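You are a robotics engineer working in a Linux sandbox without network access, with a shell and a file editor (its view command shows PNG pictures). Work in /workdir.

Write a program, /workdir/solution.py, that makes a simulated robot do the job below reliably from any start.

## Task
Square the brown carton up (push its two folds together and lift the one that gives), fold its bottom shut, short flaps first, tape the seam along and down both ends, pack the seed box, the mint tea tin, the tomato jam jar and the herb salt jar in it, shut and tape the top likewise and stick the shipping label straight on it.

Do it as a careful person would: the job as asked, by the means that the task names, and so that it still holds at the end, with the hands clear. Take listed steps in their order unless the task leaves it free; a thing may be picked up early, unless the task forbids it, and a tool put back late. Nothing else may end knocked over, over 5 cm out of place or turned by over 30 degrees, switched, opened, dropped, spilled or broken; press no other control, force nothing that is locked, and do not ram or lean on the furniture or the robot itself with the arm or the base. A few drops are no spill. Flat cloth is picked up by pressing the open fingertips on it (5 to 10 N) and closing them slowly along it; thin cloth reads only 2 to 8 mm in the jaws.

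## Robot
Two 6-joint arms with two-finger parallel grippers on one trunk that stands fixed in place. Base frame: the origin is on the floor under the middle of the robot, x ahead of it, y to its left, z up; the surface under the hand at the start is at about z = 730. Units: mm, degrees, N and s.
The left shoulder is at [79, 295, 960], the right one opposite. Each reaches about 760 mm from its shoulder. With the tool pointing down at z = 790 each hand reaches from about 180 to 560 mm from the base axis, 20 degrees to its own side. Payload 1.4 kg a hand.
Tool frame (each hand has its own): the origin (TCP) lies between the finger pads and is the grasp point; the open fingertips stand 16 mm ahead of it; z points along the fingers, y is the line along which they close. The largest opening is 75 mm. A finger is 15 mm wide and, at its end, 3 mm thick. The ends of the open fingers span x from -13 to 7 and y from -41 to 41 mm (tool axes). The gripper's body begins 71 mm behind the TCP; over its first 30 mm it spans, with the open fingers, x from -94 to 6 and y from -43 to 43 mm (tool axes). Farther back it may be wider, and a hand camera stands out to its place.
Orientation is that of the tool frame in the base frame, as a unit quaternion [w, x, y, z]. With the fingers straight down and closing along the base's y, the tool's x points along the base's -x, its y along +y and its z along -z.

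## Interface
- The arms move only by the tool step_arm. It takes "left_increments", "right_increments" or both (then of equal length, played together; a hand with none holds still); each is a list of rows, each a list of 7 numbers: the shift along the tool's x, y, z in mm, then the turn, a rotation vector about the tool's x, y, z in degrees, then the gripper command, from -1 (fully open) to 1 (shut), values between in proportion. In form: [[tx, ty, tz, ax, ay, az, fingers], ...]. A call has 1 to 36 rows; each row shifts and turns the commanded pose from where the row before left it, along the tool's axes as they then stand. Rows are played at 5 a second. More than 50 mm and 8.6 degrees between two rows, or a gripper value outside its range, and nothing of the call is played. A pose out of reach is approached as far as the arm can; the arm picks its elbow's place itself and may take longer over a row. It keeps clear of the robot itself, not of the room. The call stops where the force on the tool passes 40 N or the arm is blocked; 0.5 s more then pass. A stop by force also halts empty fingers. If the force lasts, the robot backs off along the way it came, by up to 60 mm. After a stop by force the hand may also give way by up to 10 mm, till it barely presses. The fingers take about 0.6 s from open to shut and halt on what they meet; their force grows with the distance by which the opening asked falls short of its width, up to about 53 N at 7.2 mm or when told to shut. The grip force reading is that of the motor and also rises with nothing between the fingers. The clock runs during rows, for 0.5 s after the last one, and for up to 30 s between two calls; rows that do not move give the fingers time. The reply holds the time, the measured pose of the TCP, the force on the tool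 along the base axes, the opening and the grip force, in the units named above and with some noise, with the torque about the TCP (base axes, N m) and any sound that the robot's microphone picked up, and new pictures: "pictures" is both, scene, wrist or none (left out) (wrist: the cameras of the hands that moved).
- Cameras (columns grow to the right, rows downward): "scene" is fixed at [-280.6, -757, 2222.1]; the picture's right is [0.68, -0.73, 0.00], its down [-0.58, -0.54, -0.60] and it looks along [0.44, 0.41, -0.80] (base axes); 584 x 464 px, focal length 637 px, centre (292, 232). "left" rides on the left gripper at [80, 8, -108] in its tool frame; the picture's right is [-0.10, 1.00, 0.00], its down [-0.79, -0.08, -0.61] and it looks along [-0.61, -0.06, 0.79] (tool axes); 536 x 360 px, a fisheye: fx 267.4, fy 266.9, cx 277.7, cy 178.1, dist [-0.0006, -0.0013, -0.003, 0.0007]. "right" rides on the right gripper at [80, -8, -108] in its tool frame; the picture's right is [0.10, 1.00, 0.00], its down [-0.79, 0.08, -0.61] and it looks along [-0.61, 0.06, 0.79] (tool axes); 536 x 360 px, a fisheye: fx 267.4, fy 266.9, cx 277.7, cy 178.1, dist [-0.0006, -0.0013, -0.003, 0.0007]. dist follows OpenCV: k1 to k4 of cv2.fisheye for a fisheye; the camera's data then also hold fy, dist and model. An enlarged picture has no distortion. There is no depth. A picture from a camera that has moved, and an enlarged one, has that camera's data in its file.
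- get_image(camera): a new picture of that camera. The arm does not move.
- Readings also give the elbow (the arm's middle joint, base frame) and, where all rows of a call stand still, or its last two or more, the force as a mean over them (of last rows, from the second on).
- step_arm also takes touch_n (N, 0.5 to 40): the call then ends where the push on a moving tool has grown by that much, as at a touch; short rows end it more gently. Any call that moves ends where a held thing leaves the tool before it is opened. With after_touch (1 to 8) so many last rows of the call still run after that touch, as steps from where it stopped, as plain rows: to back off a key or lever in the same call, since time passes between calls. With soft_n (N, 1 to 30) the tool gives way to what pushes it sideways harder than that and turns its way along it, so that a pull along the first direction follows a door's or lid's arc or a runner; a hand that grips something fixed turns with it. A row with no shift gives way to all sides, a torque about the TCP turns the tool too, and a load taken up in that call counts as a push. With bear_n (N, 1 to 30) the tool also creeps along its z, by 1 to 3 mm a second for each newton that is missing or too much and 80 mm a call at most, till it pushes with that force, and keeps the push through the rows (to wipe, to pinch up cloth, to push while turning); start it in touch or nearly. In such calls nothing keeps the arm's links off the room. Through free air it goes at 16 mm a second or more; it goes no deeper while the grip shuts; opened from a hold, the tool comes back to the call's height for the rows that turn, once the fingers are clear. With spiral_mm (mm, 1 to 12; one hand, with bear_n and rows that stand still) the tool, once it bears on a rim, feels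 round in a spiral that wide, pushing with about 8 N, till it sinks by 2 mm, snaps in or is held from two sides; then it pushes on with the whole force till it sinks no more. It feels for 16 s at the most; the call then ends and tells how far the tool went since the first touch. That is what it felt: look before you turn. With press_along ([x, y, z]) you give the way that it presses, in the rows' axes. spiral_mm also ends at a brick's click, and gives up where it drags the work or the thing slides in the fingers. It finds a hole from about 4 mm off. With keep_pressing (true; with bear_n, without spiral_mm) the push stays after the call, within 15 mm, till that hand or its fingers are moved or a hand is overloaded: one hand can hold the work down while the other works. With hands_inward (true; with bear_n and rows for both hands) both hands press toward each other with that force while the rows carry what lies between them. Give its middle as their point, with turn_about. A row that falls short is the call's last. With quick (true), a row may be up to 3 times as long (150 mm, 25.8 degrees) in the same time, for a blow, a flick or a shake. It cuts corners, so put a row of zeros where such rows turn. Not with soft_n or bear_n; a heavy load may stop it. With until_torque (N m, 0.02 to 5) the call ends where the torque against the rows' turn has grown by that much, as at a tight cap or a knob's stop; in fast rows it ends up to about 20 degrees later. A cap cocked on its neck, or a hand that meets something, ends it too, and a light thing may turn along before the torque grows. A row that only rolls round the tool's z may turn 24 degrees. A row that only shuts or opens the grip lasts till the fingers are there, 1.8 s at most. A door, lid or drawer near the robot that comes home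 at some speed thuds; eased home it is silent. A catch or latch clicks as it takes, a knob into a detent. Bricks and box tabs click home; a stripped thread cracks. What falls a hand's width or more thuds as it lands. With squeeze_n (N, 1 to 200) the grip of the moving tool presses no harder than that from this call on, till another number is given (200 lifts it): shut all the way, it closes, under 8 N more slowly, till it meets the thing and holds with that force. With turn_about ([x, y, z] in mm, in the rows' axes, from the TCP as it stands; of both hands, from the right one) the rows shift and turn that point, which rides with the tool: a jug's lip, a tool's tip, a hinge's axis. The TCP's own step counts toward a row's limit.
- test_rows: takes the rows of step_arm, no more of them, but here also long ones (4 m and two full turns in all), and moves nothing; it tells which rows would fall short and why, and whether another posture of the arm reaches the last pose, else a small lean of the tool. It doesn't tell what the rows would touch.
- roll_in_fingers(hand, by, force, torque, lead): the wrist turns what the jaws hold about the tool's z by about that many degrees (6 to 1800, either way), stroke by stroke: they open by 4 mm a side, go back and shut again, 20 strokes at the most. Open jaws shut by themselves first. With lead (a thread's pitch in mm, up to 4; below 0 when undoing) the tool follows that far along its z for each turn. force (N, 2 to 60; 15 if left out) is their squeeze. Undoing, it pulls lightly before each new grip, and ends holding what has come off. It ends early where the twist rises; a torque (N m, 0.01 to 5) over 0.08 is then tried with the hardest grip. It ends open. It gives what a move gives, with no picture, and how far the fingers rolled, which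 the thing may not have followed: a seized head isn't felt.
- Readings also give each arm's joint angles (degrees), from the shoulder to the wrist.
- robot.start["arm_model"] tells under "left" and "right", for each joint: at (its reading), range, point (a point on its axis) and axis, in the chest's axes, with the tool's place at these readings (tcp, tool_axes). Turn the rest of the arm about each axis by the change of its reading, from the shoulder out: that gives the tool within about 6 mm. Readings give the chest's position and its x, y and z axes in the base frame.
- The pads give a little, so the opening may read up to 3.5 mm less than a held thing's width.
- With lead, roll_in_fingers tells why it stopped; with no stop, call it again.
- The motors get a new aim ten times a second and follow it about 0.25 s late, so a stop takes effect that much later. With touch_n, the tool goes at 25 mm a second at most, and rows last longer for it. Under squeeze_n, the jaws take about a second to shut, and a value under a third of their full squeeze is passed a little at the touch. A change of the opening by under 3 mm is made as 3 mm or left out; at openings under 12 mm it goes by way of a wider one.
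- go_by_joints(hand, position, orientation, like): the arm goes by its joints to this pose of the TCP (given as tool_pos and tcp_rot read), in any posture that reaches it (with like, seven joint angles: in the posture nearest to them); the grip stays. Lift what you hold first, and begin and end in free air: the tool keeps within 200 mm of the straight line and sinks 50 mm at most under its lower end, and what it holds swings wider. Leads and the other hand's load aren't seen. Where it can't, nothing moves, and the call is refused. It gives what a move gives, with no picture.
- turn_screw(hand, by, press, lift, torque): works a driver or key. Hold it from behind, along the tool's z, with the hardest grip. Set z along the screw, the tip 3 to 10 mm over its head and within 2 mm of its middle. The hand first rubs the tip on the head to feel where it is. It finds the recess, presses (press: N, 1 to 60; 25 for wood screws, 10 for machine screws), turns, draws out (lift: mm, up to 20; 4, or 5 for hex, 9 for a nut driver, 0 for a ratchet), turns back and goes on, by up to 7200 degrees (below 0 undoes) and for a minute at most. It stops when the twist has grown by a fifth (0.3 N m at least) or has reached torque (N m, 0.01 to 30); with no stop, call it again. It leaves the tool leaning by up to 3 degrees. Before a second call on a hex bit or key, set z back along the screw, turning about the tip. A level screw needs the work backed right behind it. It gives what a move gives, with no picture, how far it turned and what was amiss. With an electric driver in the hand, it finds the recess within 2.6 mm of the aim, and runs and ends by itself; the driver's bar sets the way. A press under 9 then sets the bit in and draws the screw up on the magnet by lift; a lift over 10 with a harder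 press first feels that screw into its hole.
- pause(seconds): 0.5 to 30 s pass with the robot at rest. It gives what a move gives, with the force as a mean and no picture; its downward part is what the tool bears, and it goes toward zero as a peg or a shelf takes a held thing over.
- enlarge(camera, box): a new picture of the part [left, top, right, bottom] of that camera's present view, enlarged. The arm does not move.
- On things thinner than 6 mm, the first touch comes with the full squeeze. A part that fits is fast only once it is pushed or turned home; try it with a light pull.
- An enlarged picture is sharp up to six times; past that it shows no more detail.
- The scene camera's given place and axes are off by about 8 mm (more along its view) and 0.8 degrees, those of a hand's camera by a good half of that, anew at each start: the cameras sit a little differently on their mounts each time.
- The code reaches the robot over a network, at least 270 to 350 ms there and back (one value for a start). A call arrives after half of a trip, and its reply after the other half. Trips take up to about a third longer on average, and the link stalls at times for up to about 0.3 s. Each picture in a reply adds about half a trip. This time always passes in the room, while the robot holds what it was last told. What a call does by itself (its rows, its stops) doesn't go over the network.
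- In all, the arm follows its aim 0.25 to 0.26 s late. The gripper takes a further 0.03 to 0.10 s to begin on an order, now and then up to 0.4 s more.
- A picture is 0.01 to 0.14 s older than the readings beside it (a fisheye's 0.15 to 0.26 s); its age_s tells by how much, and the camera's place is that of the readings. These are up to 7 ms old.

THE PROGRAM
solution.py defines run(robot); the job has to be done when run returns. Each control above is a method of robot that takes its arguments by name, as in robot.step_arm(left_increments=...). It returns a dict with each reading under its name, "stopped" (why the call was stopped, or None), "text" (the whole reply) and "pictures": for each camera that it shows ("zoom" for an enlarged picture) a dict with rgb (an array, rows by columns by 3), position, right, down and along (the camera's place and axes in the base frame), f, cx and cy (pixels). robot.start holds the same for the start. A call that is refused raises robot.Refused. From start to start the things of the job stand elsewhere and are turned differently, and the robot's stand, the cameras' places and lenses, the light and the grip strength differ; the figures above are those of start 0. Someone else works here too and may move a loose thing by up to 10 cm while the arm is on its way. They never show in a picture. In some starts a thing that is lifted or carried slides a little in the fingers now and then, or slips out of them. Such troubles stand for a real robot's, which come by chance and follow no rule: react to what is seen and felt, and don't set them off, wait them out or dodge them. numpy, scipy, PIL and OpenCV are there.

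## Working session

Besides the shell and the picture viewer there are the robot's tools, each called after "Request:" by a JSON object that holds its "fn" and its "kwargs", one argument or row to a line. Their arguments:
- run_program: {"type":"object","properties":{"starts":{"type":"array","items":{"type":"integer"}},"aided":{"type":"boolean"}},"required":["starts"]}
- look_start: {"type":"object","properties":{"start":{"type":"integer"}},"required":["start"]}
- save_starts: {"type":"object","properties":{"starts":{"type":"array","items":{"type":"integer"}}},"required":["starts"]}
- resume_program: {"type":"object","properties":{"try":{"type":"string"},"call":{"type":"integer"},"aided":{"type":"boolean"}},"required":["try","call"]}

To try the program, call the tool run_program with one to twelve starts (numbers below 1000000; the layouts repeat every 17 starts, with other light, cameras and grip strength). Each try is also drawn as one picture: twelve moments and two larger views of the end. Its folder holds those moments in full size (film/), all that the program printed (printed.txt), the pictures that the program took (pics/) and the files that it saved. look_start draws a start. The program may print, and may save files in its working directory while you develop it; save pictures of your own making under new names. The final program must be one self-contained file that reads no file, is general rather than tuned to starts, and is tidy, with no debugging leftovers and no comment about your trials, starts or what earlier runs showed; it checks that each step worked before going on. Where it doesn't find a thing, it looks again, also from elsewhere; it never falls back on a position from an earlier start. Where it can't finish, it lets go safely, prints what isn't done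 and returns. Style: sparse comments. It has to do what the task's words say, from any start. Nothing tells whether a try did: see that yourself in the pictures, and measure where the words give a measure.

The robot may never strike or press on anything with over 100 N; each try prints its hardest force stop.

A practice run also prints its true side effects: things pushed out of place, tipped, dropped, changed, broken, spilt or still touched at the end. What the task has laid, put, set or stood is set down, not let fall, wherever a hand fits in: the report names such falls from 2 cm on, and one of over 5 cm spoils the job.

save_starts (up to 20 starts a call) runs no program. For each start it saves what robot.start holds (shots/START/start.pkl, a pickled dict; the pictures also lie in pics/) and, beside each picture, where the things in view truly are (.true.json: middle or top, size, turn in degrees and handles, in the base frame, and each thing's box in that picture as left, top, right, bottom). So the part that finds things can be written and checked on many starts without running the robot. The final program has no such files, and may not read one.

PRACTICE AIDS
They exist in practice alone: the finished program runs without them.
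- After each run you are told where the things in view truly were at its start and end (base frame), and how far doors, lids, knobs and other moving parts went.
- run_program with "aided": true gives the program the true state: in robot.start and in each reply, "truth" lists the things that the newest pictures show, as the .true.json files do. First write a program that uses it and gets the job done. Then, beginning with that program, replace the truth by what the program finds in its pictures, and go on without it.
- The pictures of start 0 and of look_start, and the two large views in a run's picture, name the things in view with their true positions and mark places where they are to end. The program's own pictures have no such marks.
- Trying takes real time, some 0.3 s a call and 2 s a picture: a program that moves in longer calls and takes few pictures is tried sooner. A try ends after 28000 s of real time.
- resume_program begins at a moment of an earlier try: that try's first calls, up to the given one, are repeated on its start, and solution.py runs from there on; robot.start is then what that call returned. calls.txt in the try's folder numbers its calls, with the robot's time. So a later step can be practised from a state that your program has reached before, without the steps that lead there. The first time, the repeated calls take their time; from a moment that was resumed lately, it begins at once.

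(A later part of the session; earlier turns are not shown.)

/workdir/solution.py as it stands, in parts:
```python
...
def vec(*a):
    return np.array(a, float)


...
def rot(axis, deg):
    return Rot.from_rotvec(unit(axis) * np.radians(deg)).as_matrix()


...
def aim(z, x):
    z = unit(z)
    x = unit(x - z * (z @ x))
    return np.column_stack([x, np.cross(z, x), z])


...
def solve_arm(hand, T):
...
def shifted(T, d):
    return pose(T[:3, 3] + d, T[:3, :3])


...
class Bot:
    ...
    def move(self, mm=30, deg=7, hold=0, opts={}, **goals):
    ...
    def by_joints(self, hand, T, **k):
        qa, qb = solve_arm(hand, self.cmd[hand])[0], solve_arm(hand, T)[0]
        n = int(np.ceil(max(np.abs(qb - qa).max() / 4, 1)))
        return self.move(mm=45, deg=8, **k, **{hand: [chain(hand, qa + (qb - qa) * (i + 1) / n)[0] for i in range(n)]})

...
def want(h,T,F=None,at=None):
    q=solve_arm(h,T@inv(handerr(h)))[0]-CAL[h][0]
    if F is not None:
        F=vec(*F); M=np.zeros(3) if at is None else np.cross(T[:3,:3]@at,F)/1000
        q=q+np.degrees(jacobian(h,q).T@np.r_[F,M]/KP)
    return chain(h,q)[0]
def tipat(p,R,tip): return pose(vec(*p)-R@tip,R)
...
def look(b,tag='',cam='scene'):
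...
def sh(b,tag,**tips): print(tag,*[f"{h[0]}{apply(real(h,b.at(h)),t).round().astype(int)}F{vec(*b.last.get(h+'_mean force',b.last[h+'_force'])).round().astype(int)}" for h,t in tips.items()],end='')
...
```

View /workdir/dev/v/a.png

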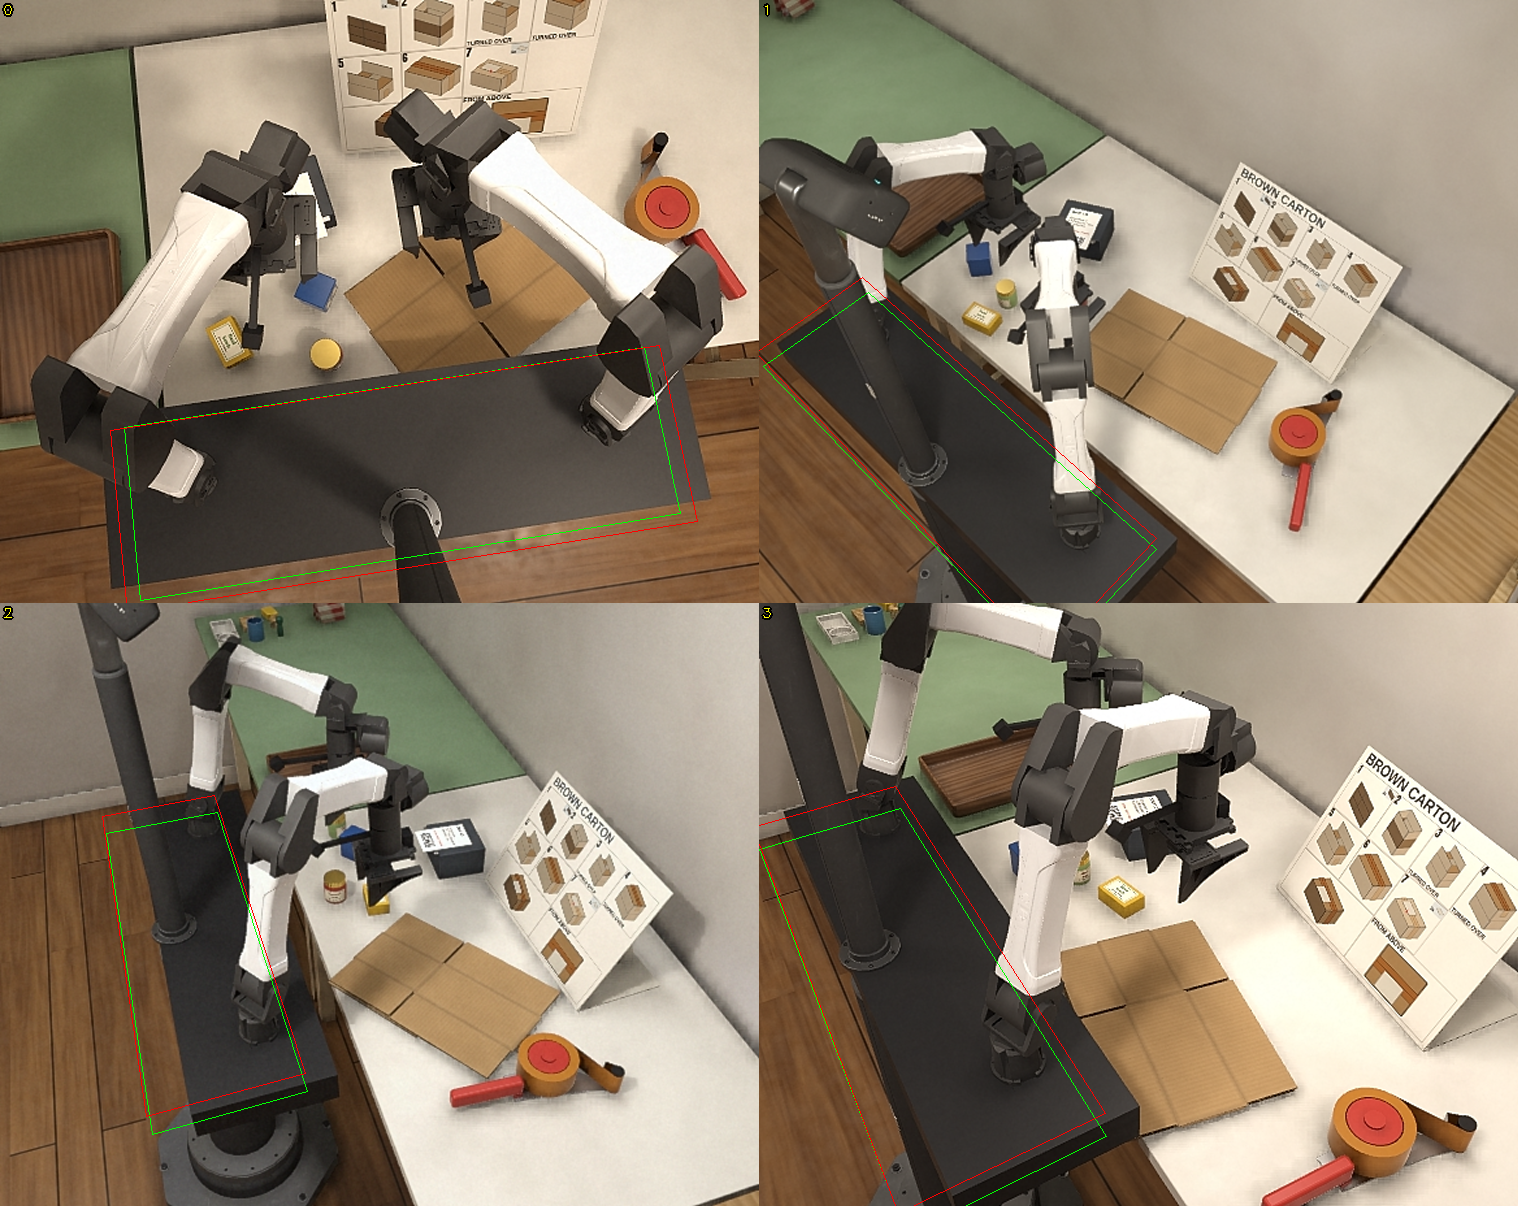

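```bash
cd /workdir; ls; ls dev runs
```

```text
dev
pics
runs
shots
solution.py
start0
dev:
bot0.py
calib_study.py
calib_study2.py
cam0.py
exp.py
kin.py
lib0.py
mk.sh
sheet.py
tips_study.py
v

runs:
002_start8
003_start4
004_start4
005_start4
006_start4
007_start4
008_start4
009_start4
010_start4
011_start4
012_start4
013_start4
014_start4
015_start4
016_start4
017_start4
018_start4
019_start4
020_start4
021_start4
```

```bash
cd /workdir; cat dev/kin.py dev/bot0.py dev/cam0.py dev/exp.py dev/mk.sh dev/lib0.py
```

```text
import numpy as np, cv2
from scipy.spatial.transform import Rotation as Rot

X, Y, Z = np.eye(3)
SIDE = {'left': 1.0, 'right': -1.0}
Q_LOW = np.array([-148.0, -88.0, 2.0, -88.0, 2.0, -118.0])
Q_HIGH = np.array([173.0, 118.0, 175.0, 88.0, 178.0, 118.0])


def vec(*a):
    return np.array(a, float)


def unit(v):
    v = np.asarray(v, float)
    return v / np.linalg.norm(v)


def rot(axis, deg):
    return Rot.from_rotvec(unit(axis) * np.radians(deg)).as_matrix()


def rotvec(R):
    return np.degrees(Rot.from_matrix(R).as_rotvec())


def from_rotvec(v):
    return Rot.from_rotvec(np.radians(v)).as_matrix()


def pose(p, R=None):
    T = np.eye(4)
    T[:3, 3] = p
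    if R is not None:
        T[:3, :3] = R
    return T


def inv(T):
    return pose(-T[:3, :3].T @ T[:3, 3], T[:3, :3].T)


def apply(T, p):
    return np.asarray(p, float) @ T[:3, :3].T + T[:3, 3]


def aim(z, x):
    z = unit(z)
    x = unit(x - z * (z @ x))
    return np.column_stack([x, np.cross(z, x), z])


def chain(hand, q):
    s = SIDE[hand]
    points = [(60, 300 * s, 919), (80, 300 * s, 960), (80, 300 * s, 1224), (325, 300 * s, 1284), (399, 300 * s, 1284), (434, 300 * s, 1284)]
    axes = [-s * Z, Y, Y, Y, s * Z, -s * X]
    T, out = np.eye(4), []
    for p, a, d in zip(points, axes, np.asarray(q) - vec(0, 0, 90, 0, 90, 0)):
        out.append((apply(T, p), T[:3, :3] @ a))
        R = rot(a, d)
        T = T @ pose(vec(*p) - R @ p, R)
    return T @ pose((565.3, 300 * s, 1240), aim(X, -Z)), out


def solve_arm(hand, T):
    s = SIDE[hand]
    x, z = T[:3, 0], T[:3, 2]
    w = T[:3, 3] - 166.3 * z - 44 * x - vec(60, 300 * s, 960)
    az = np.arctan2(w[1], w[0])
    out, n = vec(np.cos(az), np.sin(az), 0), vec(-np.sin(az), np.cos(az), 0)
    pitch = np.arctan2(-z[2], z @ out)
    if pitch < -np.pi * 0.75:
        pitch += 2 * np.pi
    d = out * np.cos(pitch) - Z * np.sin(pitch)
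    up = np.cross(d, n)
    yaw = np.degrees(np.arcsin(np.clip(z @ n, -1, 1)))
    roll = np.degrees(np.arctan2(np.cross(-up, x) @ z, -up @ x))
    r, h = (w - 74 * d) @ out - 20, (w - 74 * d)[2]
    reach = np.hypot(r, h)
    bend = np.arccos(np.clip((reach ** 2 - 264 ** 2 - 252.24 ** 2) / (2 * 264 * 252.24), -1, 1))
    q2 = np.degrees(np.arctan2(r, h) - np.arctan2(252.24 * np.sin(bend), 264 + 252.24 * np.cos(bend)))
    q3 = np.degrees(bend) + 13.76
    q = vec(-s * np.degrees(az), q2, q3, np.degrees(pitch) - q2 - q3 + 90, 90 + s * yaw, -s * roll)
    return q, min((q - Q_LOW).min(), (Q_HIGH - q).min(), (516 - reach) / 2)


def jacobian(hand, q):
    T, joints = chain(hand, q)
    return np.array([[*np.cross(a, T[:3, 3] - p) / 1000, *a] for p, a in joints]).T


def read_pose(r, hand):
    w, x, y, z = r[hand + '_tcp_rot']
    return pose(r[hand + '_tool_pos'], Rot.from_quat([x, y, z, w]).as_matrix())


def blend(A, B, t):
    return pose(A[:3, 3] + t * (B[:3, 3] - A[:3, 3]), A[:3, :3] @ from_rotvec(t * rotvec(A[:3, :3].T @ B[:3, :3])))


def shifted(T, d):
    return pose(T[:3, 3] + d, T[:3, :3])


def gap(A, B):
    return np.linalg.norm(A[:3, 3] - B[:3, 3]), np.linalg.norm(rotvec(A[:3, :3].T @ B[:3, :3]))


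def cam_mount(hand):
    s = SIDE[hand]
    along, right = unit((-0.61, -0.06 * s, 0.79)), vec(-0.1 * s, 1, 0)
    return pose((80, 8 * s, -108), aim(along, right))


class Bot:
    def __init__(self, robot):
        self.robot, self.last = robot, robot.start
        self.cmd = {h: read_pose(robot.start, h) for h in SIDE}
        self.grip = {h: -1.0 if robot.start[h + '_width'] > 70 else 1.0 for h in SIDE}

    def at(self, hand):
        return read_pose(self.last, hand)

    def play(self, paths, **opts):
        n = max(len(p) for p in paths.values())
        for h, p in paths.items():
            m = min((solve_arm(h, T) for T in p), key=lambda v: v[1])
            if m[1] < 0:
                print('IK!', h, m)
        for k in range(0, n, 36):
            rows = {}
            for h, path in paths.items():
                path = (path + [path[-1]] * (n - len(path)))[k:k + 36]
                rows[h + '_increments'] = []
                for T in path:
                    D = inv(self.cmd[h]) @ T
                    rows[h + '_increments'].append([*map(float, D[:3, 3]), *map(float, rotvec(D[:3, :3])), float(self.grip[h])])
                    self.cmd[h] = T
            self.last = self.robot.step_arm(**rows, **opts)
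            if self.last['stopped']:
                print('STOP', self.last['stopped'])
                for h in paths:
                    self.cmd[h] = self.at(h)
                return False
        return True

    def move(self, mm=30, deg=7, hold=0, opts={}, **goals):
        goals = {h: g if isinstance(g, list) else [g] for h, g in goals.items()}
        paths, now = {h: [] for h in goals}, dict(self.cmd)
        for k in range(max(len(g) for g in goals.values())):
            to = {h: g[min(k, len(g) - 1)] for h, g in goals.items()}
            n = max(int(np.ceil(max(gap(now[h], T)[0] / mm, gap(now[h], T)[1] / deg, 0.01))) for h, T in to.items())
            for h, T in to.items():
                paths[h] += [blend(now[h], T, (i + 1) / n) for i in range(n)]
                now[h] = T
        return self.play({h: p + [p[-1]] * hold for h, p in paths.items()}, **opts)

    def by_joints(self, hand, T, **k):
        qa, qb = solve_arm(hand, self.cmd[hand])[0], solve_arm(hand, T)[0]
        n = int(np.ceil(max(np.abs(qb - qa).max() / 4, 1)))
        return self.move(mm=45, deg=8, **k, **{hand: [chain(hand, qa + (qb - qa) * (i + 1) / n)[0] for i in range(n)]})

    def jaws(self, hand, width, hold=3, **opts):
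        self.grip[hand] = 1 - 2 * width / 75
        return self.play({hand: [self.cmd[hand]] * hold}, **opts)

    def touch(self, hand, d, reach=30, force=6, step=3):
        d = unit(d)
        self.move(hold=2, **{hand: self.cmd[hand]})
        f0 = vec(*self.last[hand + '_mean force'])
        for k in range(int(reach / step)):
            self.move(hold=2, **{hand: shifted(self.cmd[hand], d * step)})
            f = -(vec(*self.last[hand + '_mean force']) - f0) @ d
            if f > force:
                return shifted(self.at(hand), -d * f / 9)

    def show(self, tag=''):
        r = self.last
        print(tag, r['clock'], *[f"| {h[0]} {np.round(r[h + '_tool_pos'], 1)} e{np.round(self.at(h)[:3, 3] - self.cmd[h][:3, 3], 1)} F{r[h + '_force']} w{r[h + '_width']}" for h in SIDE])


def look_pose(hand, target, dist, az, el, lean=20):
    """Tool pose whose camera sees target from dist, looking along azimuth az and el degrees down."""
    d = rot(Z, az) @ rot(Y, el) @ X
    best = None
    for spin in range(-180, 180, 10):
        R = rot(d, spin) @ aim(d, rot(Z, az) @ Y)
        C = pose(target - d * dist, R @ rot(X, -lean))
        T = C @ inv(cam_mount(hand))
        m = min(solve_arm(hand, T)[1], 12) - abs(spin) * 0.01
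        if T[2, 3] > 760 and (best is None or m > best[0]):
            best = m, T
    return best


class View:
    def __init__(self, pic, T=None):
        self.rgb = pic['rgb']
        self.T = pose(pic['position'], aim(np.asarray(pic['along']), np.asarray(pic['right']))) if T is None else T
        self.f, self.c = vec(pic['f'], pic.get('fy', pic['f'])), vec(pic['cx'], pic['cy'])
        self.k = np.asarray(pic['dist']) if pic.get('model') == 'fisheye' else None

    def project(self, P):
        q = apply(inv(self.T), P)
        if self.k is None:
            return q[..., :2] / np.maximum(q[..., 2:], 1e-3) * self.f + self.c - 0.5
        r = np.maximum(np.linalg.norm(q[..., :2], axis=-1, keepdims=True), 1e-9)
        t = np.minimum(np.arctan2(r, q[..., 2:]), 1.5)
        return q[..., :2] / r * t * np.polyval([*self.k[::-1], 1], t * t) * self.f + self.c - 0.5

    def rays(self, uv):
        m = (np.asarray(uv, float) + 0.5 - self.c) / self.f
        if self.k is None:
            d = np.concatenate([m, np.ones_like(m[..., :1])], -1)
        else:
            r = t = np.maximum(np.linalg.norm(m, axis=-1, keepdims=True), 1e-9)
            for _ in range(4):
                t = r / np.polyval([*self.k[::-1], 1], t * t)
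            d = np.concatenate([m / r * np.sin(t), np.cos(t)], -1)
        return d @ self.T[:3, :3].T / np.linalg.norm(d, axis=-1, keepdims=True)

    def on_plane(self, uv, z):
        d = self.rays(uv)
        return self.T[:3, 3] + d * (z - self.T[2, 3]) / d[..., 2:]

    def warp(self, F, xs, ys, img=None):
        gx, gy = np.meshgrid(xs, ys)
        uv = self.project(apply(F, np.stack([gx, gy, 0 * gx], -1))).astype(np.float32)
        return cv2.remap(self.rgb if img is None else img, uv[..., 0], uv[..., 1], cv2.INTER_LINEAR)

import pickle
np.set_printoptions(precision=1,suppress=True,linewidth=150)
DOWN=aim(-Z,-X)
def truth(b,cam='scene',tag='',zoom=None):
    r=b.robot.get_image(camera=cam) if zoom is None else b.robot.enlarge(camera=cam,box=zoom)
    T={t['name'].replace('brown carton','c').replace(' flap','').replace(' ','_'):t for t in r['truth']}
    b.T=getattr(b,'T',{}); b.T.update(T)
    s=''
    for n,t in T.items():
        if n=='c' or 'gun' in n or 'label' in n and 'ship' in n and getattr(b,'lab',0): s+=f" {n}:{t['centre']},y{t['yaw']},t{t['tilt']}"
        elif 'now' in t: s+=f" {n[2]}{n.split('_')[2][0]}={t['now']:.0f}"
    print(tag,s)
    return r
class Log:
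    def __init__(s,robot): s.r=robot; s.start=robot.start; s.Refused=robot.Refused; s.L=[]; s.b=None
    def __getattr__(s,n):
        def f(**k):
            r=getattr(s.r,n)(**k); s.L.append((n,{**{h:T.copy() for h,T in s.b.cmd.items()},'grip':dict(s.b.grip)},r)); return r
        return f
def run(robot):
    g=Log(robot); b=g.b=Bot(g)
    if robot.start['clock']>0:
        e=min((l for l in pickle.load(open(f'/workdir/runs/{FROM}/log.pkl','rb'))[1] if 'clock' in l[2]),key=lambda l:abs(l[2]['clock']-robot.start['clock']))
        b.cmd={h:e[1][h] for h in SIDE}; b.grip=e[1].get('grip',b.grip); print('resumed',e[2]['clock'],robot.start['clock'])
    try: main(b)
    finally: pickle.dump((robot.start,g.L),open('log.pkl','wb'))
CAL={'right':([-0.18,1.44,-1.44,1.17,0.18,1.07],[8.88,6.78,-7.73],[0.15,-0.74,2.37],[7,4.3,-6.1]),'left':([0.7,0.72,-0.06,-1.73,1.27,0.66],[4.19,0.9,-3.98],[-0.52,-0.35,-1.87],[4.3,2.5,0.4])}
KP=vec(250,400,250,20,15,9)
def handerr(h): return pose(CAL[h][1],from_rotvec(CAL[h][2]))@pose(-vec(*CAL[h][3]))
def real(h,T): return chain(h,solve_arm(h,T)[0]+CAL[h][0])[0]@handerr(h)
def want(h,T,F=None,at=None):
    q=solve_arm(h,T@inv(handerr(h)))[0]-CAL[h][0]
    if F is not None:
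        F=vec(*F); M=np.zeros(3) if at is None else np.cross(T[:3,:3]@at,F)/1000
        q=q+np.degrees(jacobian(h,q).T@np.r_[F,M]/KP)
    return chain(h,q)[0]
def tipat(p,R,tip): return pose(vec(*p)-R@tip,R)
def st(b,tag='',**tips):
    print(tag,b.last['clock'],*[f"{h[0]} {apply(real(h,b.at(h)),t)} F{vec(*b.last.get(h+'_mean force',b.last[h+'_force']))} w{b.last[h+'_width']}" for h,t in tips.items()])
def cframe(b):
    c=b.T['c']; return pose((*c['centre'][:2],730),rot(Z,c['yaw']+90))
def look(b,tag='',cam='scene'):
    r=b.robot.get_image(camera=cam); T={t['name'].replace('brown carton','c').replace(' flap','').replace(' ','_'):t for t in r['truth']}; b.T={**getattr(b,'T',{}),**T}
    s=''
    for n in ('c_left_wall','c_right_wall'):
        if n in T:
            t=T[n]; b.w=t['now']; s+=f" {n[2]}w={t['now']:.0f} {vec(*t['centre']).astype(int)} ax{np.round(t['axis'],2).tolist()}"; break
    for n,t in sorted(T.items()):
        if 'now' in t and 'wall' not in n and abs(t['now'])>1.5: s+=f" {n[2]}{n.split('_')[2][0]}={t['now']:.0f}"
    print(tag,s); return r
def sh(b,tag,**tips): print(tag,*[f"{h[0]}{apply(real(h,b.at(h)),t).round().astype(int)}F{vec(*b.last.get(h+'_mean force',b.last[h+'_force'])).round().astype(int)}" for h,t in tips.items()],end='')
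cd /workdir; cat dev/kin.py dev/bot0.py dev/cam0.py dev/exp.py /tmp/t.py > solution.py; python3 -c "import ast;ast.parse(open('solution.py').read())"
import pickle, sys, json, glob, os
sys.path.insert(0,'/workdir/dev')
for f in ('kin','bot0','cam0'): exec(open(f'/workdir/dev/{f}.py').read())
from sheet import sheet
np.set_printoptions(precision=1,suppress=True,linewidth=150)
def grid(im,xs,ys,step=20):
    im=np.ascontiguousarray(im[:,:,::-1]); ov=im.copy()
    for v in range(-1000,1000,step):
        if min(xs)<=v<=max(xs):
            i=int(np.argmin(abs(xs-v))); cv2.line(ov,(i,0),(i,len(ys)),(255,0,0),1); cv2.putText(im,str(v),(i+1,len(ys)-4),0,0.35,(0,0,0),1)
        if min(ys)<=v<=max(ys):
            i=int(np.argmin(abs(ys-v))); cv2.line(ov,(0,i),(len(xs),i),(255,0,0),1); cv2.putText(im,str(v),(1,i-2),0,0.35,(0,0,0),1)
    return cv2.addWeighted(im,0.75,ov,0.25,0)
```

View /workdir/start0/pics/000_scene.png

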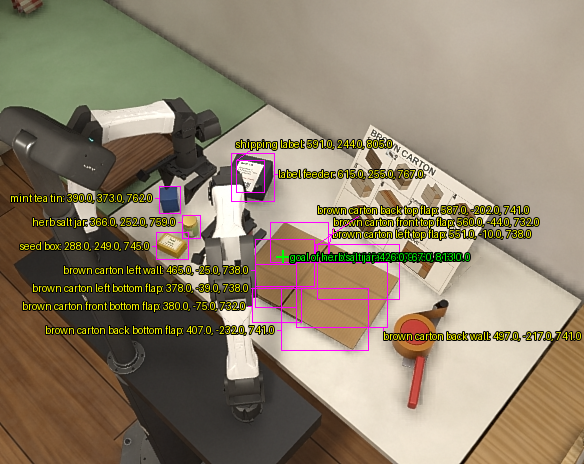

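```bash
cd /workdir; ls runs/019_start4 runs/019_start4/film runs/019_start4/pics | head -80; sed -n '/^def main/,$p' runs/017_start4/solution.py;  sed -n '/^def main/,$p' runs/018_start4/solution.py; sed -n '/^def main/,$p' runs/019_start4/solution.py; cat shots/4/pics/*scene.true.json | head -c 5000
```

```text
runs/019_start4:
calls.txt
film
film.png
log.pkl
pics
printed.txt
solution.py

runs/019_start4/film:
00_42s.png
01_50s.png
02_55s.png
03_55s.png
04_60s.png
05_63s.png
06_69s.png
07_74s.png
08_77s.png
09_77s.png
10_79s.png
11_79s.png

runs/019_start4/pics:
052_scene.json
052_scene.png
054_scene.json
054_scene.png
061_scene.json
061_scene.png
063_scene.json
063_scene.png
065_scene.json
065_scene.png
def main(b):
    C=pose((410,-137,730))
    RL=lambda t: C[:3,:3]@rot(X,-t)@rot(Y,-10)@DOWN
    RR=lambda t: C[:3,:3]@rot(X,t)@rot(Y,-10)@DOWN
    tl,tr=vec(4,-3,16),vec(4,3,16)
    L=lambda y,z,t,F=None: want('left',tipat(apply(C,(0,y,z)),RL(t),tl),F,tl)
    R=lambda y,z,t,F=None: want('right',tipat(apply(C,(0,y,z)),RR(t),tr),F,tr)
    S=lambda tag='': print(tag,*[f"{h[0]} {apply(real(h,b.at(h)),t)[1:]-C[1:3,3]} {vec(*b.last.get(h+'_mean force',b.last[h+'_force']))[1:]}" for h,t in (('left',tl),('right',tr))],end='')
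    def TR(): 
        r=b.robot.get_image(camera='scene'); T={t['name']:t for t in r['truth']}; b.w=[T[k]['now'] for k in ('brown carton left wall','brown carton right wall') if k in T][0]; c=T['brown carton']; print(' w',b.w,c['centre'],c['yaw'],c['tilt'])
    b.grip['left']=b.grip['right']=1
    b.move(left=L(123,100,15),right=R(-281,100,8))
    b.move(left=L(123,8,15),right=R(-281,8,8),hold=2)
    b.move(left=L(123,2,15),right=R(-281,0,8),hold=3,mm=5)
    b.move(right=R(-281,0,8,(0,0,-12)),hold=3,mm=5)
    b.move(left=L(100,2,15),hold=3,mm=5);S();TR()
    b.move(left=L(106,2,15,(0,-10,0)),right=R(-281,0,8,(0,7,-12)),hold=3,mm=5);S();TR()
    b.move(left=[L(106,20,18,(0,-10,0.5)),L(104,45,33,(0,-10,0))],hold=3,mm=5,deg=3);S();TR()
    for F in range(20,46,3):
        b.move(left=L(104,45,33,(0,-F,-0.11*F)),right=R(-281,0,8,(0,0.7*F,-12)),mm=5,hold=3);S(F);TR()
        if b.w>6: break
    else: return
    yh=-121
    for a,c,F,u,t in ((12,0,14,33,8),(10,10,12,30,12),(5,22,10,22,20),(0,32,8,15,25),(0,45,6,15,25),(0,60,4,18,25),(0,75,3,25,25),(0,90,3,32,25)):
        A,B=np.radians(a),np.radians(c)
        b.move(left=L(yh+230*np.cos(A),230*np.sin(A)-1,u,(0,-F,0)),right=R(yh-160*np.cos(B)-3*np.sin(B),160*np.sin(B)-3-8*np.sin(B),t,(0,F,0)),mm=8,deg=3,hold=3);S((a,c));TR()
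    b.move(right=shifted(b.cmd['right'],vec(0,-30,0)),mm=4,hold=3);S();TR()
    b.move(right=shifted(b.cmd['right'],vec(0,-30,0)),mm=4,hold=3);S();TR()
def main(b):
    C=pose((410,-137,730))
    RL=lambda t: C[:3,:3]@rot(X,-t)@rot(Y,-10)@DOWN
    RR=lambda t: C[:3,:3]@rot(X,t)@rot(Y,-10)@DOWN
    tl,tr=vec(4,-3,16),vec(4,3,16)
    L=lambda y,z,t,F=None: want('left',tipat(apply(C,(0,y,z)),RL(t),tl),F,tl)
    R=lambda y,z,t,F=None: want('right',tipat(apply(C,(0,y,z)),RR(t),tr),F,tr)
    S=lambda tag='': print(tag,*[f"{h[0]} {apply(real(h,b.at(h)),t)[1:]-C[1:3,3]} {vec(*b.last.get(h+'_mean force',b.last[h+'_force']))[1:]}" for h,t in (('left',tl),('right',tr))],end='')
    def TR(): 
        r=b.robot.get_image(camera='scene'); T={t['name']:t for t in r['truth']}; b.w=[T[k]['now'] for k in ('brown carton left wall','brown carton right wall') if k in T][0]; c=T.get('brown carton'); print(' w',b.w,c and (c['centre'],c['yaw'],c['tilt']))
    yh=-118
    def go(a,c,F,u,t):
        A,B=np.radians(a),np.radians(c)
        pl,pr=vec(yh+230*np.cos(A),230*np.sin(A)),vec(yh-160*np.cos(B),160*np.sin(B)); d=unit(pr-pl)
        b.move(left=L(pl[0]-3,pl[1]-3-a/5,u,(0,*d*F)),right=R(pr[0]-5,pr[1]-9,t,(0,*-d*F)),mm=8,deg=3,hold=3);S((a,c));TR()
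    for v in ((0,75,6,25,15),(12,72,6,32,15),(25,70,6,38,15),(30,80,6,42,12),(33,90,6,45,10),(25,85,4,42,10),(15,85,3,42,10),(8,82,2,40,10),(0,82,1,36,10),(0,75,0,36,10),(0,60,0,36,10),(0,45,0,36,10)): go(*v)
def main(b):
    C=pose((410,-137,730))
    RL=lambda t: C[:3,:3]@rot(X,-t)@rot(Y,-10)@DOWN
    RR=lambda t: C[:3,:3]@rot(X,t)@rot(Y,-10)@DOWN
    tl,tr=vec(4,-3,16),vec(4,3,16)
    L=lambda y,z,t,F=None: want('left',tipat(apply(C,(0,y,z)),RL(t),tl),F,tl)
    R=lambda y,z,t,F=None: want('right',tipat(apply(C,(0,y,z)),RR(t),tr),F,tr)
    yh=-118
    def go(a,c,F,u,t,show=1):
        A,B=np.radians(a),np.radians(c)
        pl,pr=vec(yh+230*np.cos(A),230*np.sin(A)),vec(yh-160*np.cos(B),160*np.sin(B)); d=unit(pr-pl)
        b.move(left=L(pl[0]-3,pl[1]-3-a/5,u,(0,*d*F)),right=R(pr[0]-5,pr[1]-9,t,(0,*-d*F)),mm=8,deg=3,hold=3*show)
        if show: sh(b,(a,c),left=tl,right=tr);look(b)
    go(35,98,5,50,10);go(36,105,5,52,10)
    for v in ((33,90,4,48,10),(25,85,4,42,10),(15,85,3,42,10),(6,85,2,40,10)): go(*v,0)
    go(0,82,0,36,10);go(0,65,0,36,10)
    b.move(left=L(150,120,36),right=R(-230,200,10));look(b)
{"time_s": 0.0, "things": [{"name": "brown carton", "centre": [410.0, -137.0, 732.0], "size": [230.0, 101.0, 4.0], "yaw": -90.0, "tilt": 0, "foot_top_z": [730.0, 733.0]}, {"name": "seed box", "centre": [415.0, 60.0, 745.0], "size": [75.0, 48.0, 30.0], "yaw": -82.0, "tilt": 0, "foot_top_z": [730.0, 760.0], "box": [250, 201, 282, 233]}, {"name": "brown carton inside", "top": [365.0, -137.0, 813.0], "size": [218.0, 148.0], "yaw": -90.0}, {"name": "mint tea tin", "centre": [280.0, 249.0, 762.0], "size": [54.0, 54.0, 64.0], "yaw": 134.0, "tilt": 0, "foot_top_z": [730.0, 794.0], "box": [175, 163, 206, 198]}, {"name": "tomato jam jar", "centre": [281.0, 71.0, 761.0], "size": [52.0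, 52.0, 62.0], "yaw": -89.0, "tilt": 0, "foot_top_z": [730.0, 792.0], "box": [196, 204, 221, 238]}, {"name": "herb salt jar", "centre": [371.0, 170.0, 759.0], "size": [46.0, 46.0, 58.0], "yaw": 123.0, "tilt": 0, "foot_top_z": [730.0, 788.0], "box": [225, 178, 240, 205]}, {"name": "shipping label", "centre": [545.0, 128.0, 805.0], "size": [76.0, 114.0, 0.0], "yaw": -90.0, "tilt": 0, "foot_top_z": [804.0, 806.0], "box": [286, 158, 334, 182]}, {"name": "brown carton left bottom flap", "centre": [323.0, -102.0, 738.0], "handles": [[290.0, -127.0, 739.0]], "moves": "turns", "axis": [0.0, -1.0, 0.03], "pivot": [363.0, -102.0, 738.0], "now": 0.0, "shut_open": [90.0, 0.0], "box": [220, 246, 280, 303]}, {"name": "brown carton front bottom flap", "centre": [319.0, -137.0, 732.0], "handles": [[286.0, -100.0, 732.0]], "moves": "turns", "axis": [0.0, 1.0, 0.0], "pivot": [359.0, -137.0, 732.0], "now": 0.0, "shut_open": [90.0, 0.0], "box": [219, 256, 278, 333]}, {"name": "brown carton left wall", "centre": [410.0, -102.0, 738.0], "moves": "turns", "axis": [-1.0, 0.0, 0.0], "pivot": [410.0, -182.0, 739.0], "now": 2.0, "shut_open": [90.0, 0.0], "box": [255, 235, 324, 292]}, {"name": "brown carton back bottom flap", "centre": [319.0, -297.0, 741.0], "handles": [[287.0, -334.0, 741.0]], "moves": "turns", "axis": [0.0, -1.0, 0.0], "pivot": [359.0, -297.0, 741.0], "now": 0.0, "shut_open": [90.0, 0.0], "box": [239, 294, 326, 404]}, {"name": "brown carton left top flap", "centre": [497.0, -102.0, 738.0], "handles": [[530.0, -102.0, 738.0]], "moves": "turns", "axis": [0.0, 1.0, -0.03], "pivot": [457.0, -102.0, 738.0], "now": 0.0, "shut_open": [90.0, 0.0], "box": [296, 228, 359, 279]}, {"name": "brown carton back wall", "centre": [410.0, -297.0, 741.0], "moves": "turns", "axis": [-1.0, 0.0, 0.0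], "pivot": [410.0, -412.0, 739.0], "now": 178.0, "shut_open": [90.0, 0.0], "box": [278, 279, 383, 390]}, {"name": "brown carton front top flap", "centre": [501.0, -137.0, 732.0], "handles": [[534.0, -137.0, 732.0]], "moves": "turns", "axis": [0.0, -1.0, 0.0], "pivot": [461.0, -137.0, 732.0], "now": 0.0, "shut_open": [90.0, 0.0], "box": [327, 229, 360, 280]}, {"name": "brown carton right bottom flap", "centre": [323.0, -332.0, 735.0], "handles": [[290.0, -306.0, 734.0]], "moves": "turns", "axis": [0.0, 1.0, -0.03], "pivot": [363.0, -332.0, 735.0], "now": -0.0, "shut_open": [90.0, 0.0], "box": [282, 388, 326, 405]}, {"name": "brown carton right wall", "centre": [410.0, -332.0, 735.0], "moves": "turns", "axis": [-1.0, 0.0, 0.0], "pivot": [410.0, -252.0, 733.0], "now": 2.0, "shut_open": [90.0, 0.0], "box": [329, 371, 381, 390]}]}
```

```bash
cd /workdir; cat > /tmp/t.py <<'EOF'
FROM='019_start4'
def main(b):
    tip=vec(4,0,16)
    look(b,'start')
    # short flap with horizontal left tool
    H=vec(361,-51,812)
    def L(ang,r,az,off=3):
        d=rot(Z,ang)@-X; n=rot(Z,ang)@Y
        R=aim(rot(Z,az)@rot(Y,12)@X,Z)
        return want('left',tipat(H+d*r+n*off,R,tip))
    print(solve_arm('left',L(-30,60,-60)),solve_arm('left',L(135,40,-15)))
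    b.move(left=shifted(b.cmd['left'],vec(-40,80,30)))
    b.by_joints('left',shifted(L(-30,60,-60),vec(0,40,60)))
    b.move(left=L(-30,60,-60),hold=2)
    b.move(left=[L(0,60,-60),L(20,60,-55),L(40,60,-45)],mm=10,hold=2);sh(b,40,left=tip);look(b)
    b.move(left=[L(20,60,-55),L(-5,60,-60)],mm=10,hold=2);look(b,'rel')
    b.move(left=[L(20,60,-55),L(40,60,-45),L(65,60,-35),L(90,60,-30)],mm=10,hold=2);sh(b,90,left=tip);look(b)
    b.move(left=[L(65,60,-35),L(40,60,-45),L(10,60,-55)],mm=10,hold=2);look(b,'rel')
    b.move(left=[L(40,60,-45),L(65,60,-35),L(90,60,-30),L(115,60,-20),L(135,55,-12)],mm=10,hold=2);sh(b,135,left=tip);look(b)
    b.move(left=[L(115,60,-20),L(90,60,-30),L(65,60,-35),L(40,60,-45)],mm=10,hold=2);look(b,'rel')
    b.robot.pause(seconds=10);look(b,'later')
EOF
sh dev/mk.sh; python3 - <<'EOF'
exec(open('/workdir/solution.py').read())
tip=vec(4,0,16);H=vec(361,-51,812)
for ang,r,az in((-30,60,-60),(40,60,-45),(90,60,-30),(135,55,-12)):
  for xd in (Z,-Z):
    d=rot(Z,ang)@-X; n=rot(Z,ang)@Y
    print(ang,solve_arm('left',tipat(H+d*r,aim(rot(Z,az)@rot(Y,12)@X,xd),tip)))
EOF
```

```text
-30 (array([  45.6,   72.6,  150.4, -120.6,   75.9,  176.9]), np.float64(-58.93476316866116))
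-30 (array([ 46.7,  39.3, 158.8, -95.8,  77. ,  -2.8]), np.float64(-7.780780275367505))
40 (array([  64.6,   66.2,  138.9, -102.4,  109.1, -175.8]), np.float64(-57.77157267269246))
40 (array([ 63.3,  40.1, 144.4, -81.9, 107.9,   3.9]), np.float64(6.117958895787751))
90 (array([  66.5,   64.5,  125.7,  -85.4,  125.6, -171.3]), np.float64(-53.26144339214784))
90 (array([ 64.6,  43.5, 129.7, -68.7, 123.7,   8.2]), np.float64(19.25899000516233))
135 (array([  66.1,   64.4,  116.5,  -71. ,  142.4, -164. ]), np.float64(-45.99643552787538))
135 (array([ 63.7,  45.7, 120.5, -57.2, 140.2,  14.8]), np.float64(30.78155565182405))
```

```bash
cd /workdir; sed -i 's/R=aim(rot(Z,az)@rot(Y,12)@X,Z)/R=aim(rot(Z,az)@rot(Y,20)@X,rot(Z,az)@Y)/; /print(solve_arm/d; s/L(-30,60,-60)/L(-20,60,-60)/g' /tmp/t.py; sh dev/mk.sh; python3 - <<'EOF'
exec(open('/workdir/solution.py').read())
tip=vec(4,0,16);H=vec(361,-51,812)
for ang,r,az in((-20,60,-60),(40,60,-45),(90,60,-30),(135,55,-12)):
    d=rot(Z,ang)@-X; n=rot(Z,ang)@Y
    print(ang,solve_arm('left',tipat(H+d*r,aim(rot(Z,az)@rot(Y,20)@X,rot(Z,az)@Y),tip)))
EOF
```

```text
-20 (array([ 60.3,  44.2, 157.9, -92.1,  90.3, -89.9]), np.float64(-4.052217654086519))
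40 (array([ 71.7,  43.9, 139.1, -70.9, 115. , -80.2]), np.float64(17.097687945277016))
90 (array([ 70.7,  48.3, 120.9, -53.5, 127.8, -73.6]), np.float64(34.49013515370817))
135 (array([ 68. ,  52. , 107.3, -36.2, 141.1, -63.1]), np.float64(36.852191175324435))
```

```bash
cd /workdir; sed -i 's/L(-20,60,-60)/L(-15,60,-52)/g; s/L(0,60,-60)/L(0,60,-52)/; s/L(-5,60,-60)/L(-5,60,-52)/; s/L(20,60,-55)/L(20,60,-50)/g' /tmp/t.py; sh dev/mk.sh; tail -5 runs/019_start4/calls.txt
```

```text
48 73.5 s get_image
49 76.3 s step_arm
50 76.8 s get_image
51 78.8 s step_arm
52 79.1 s get_image
```

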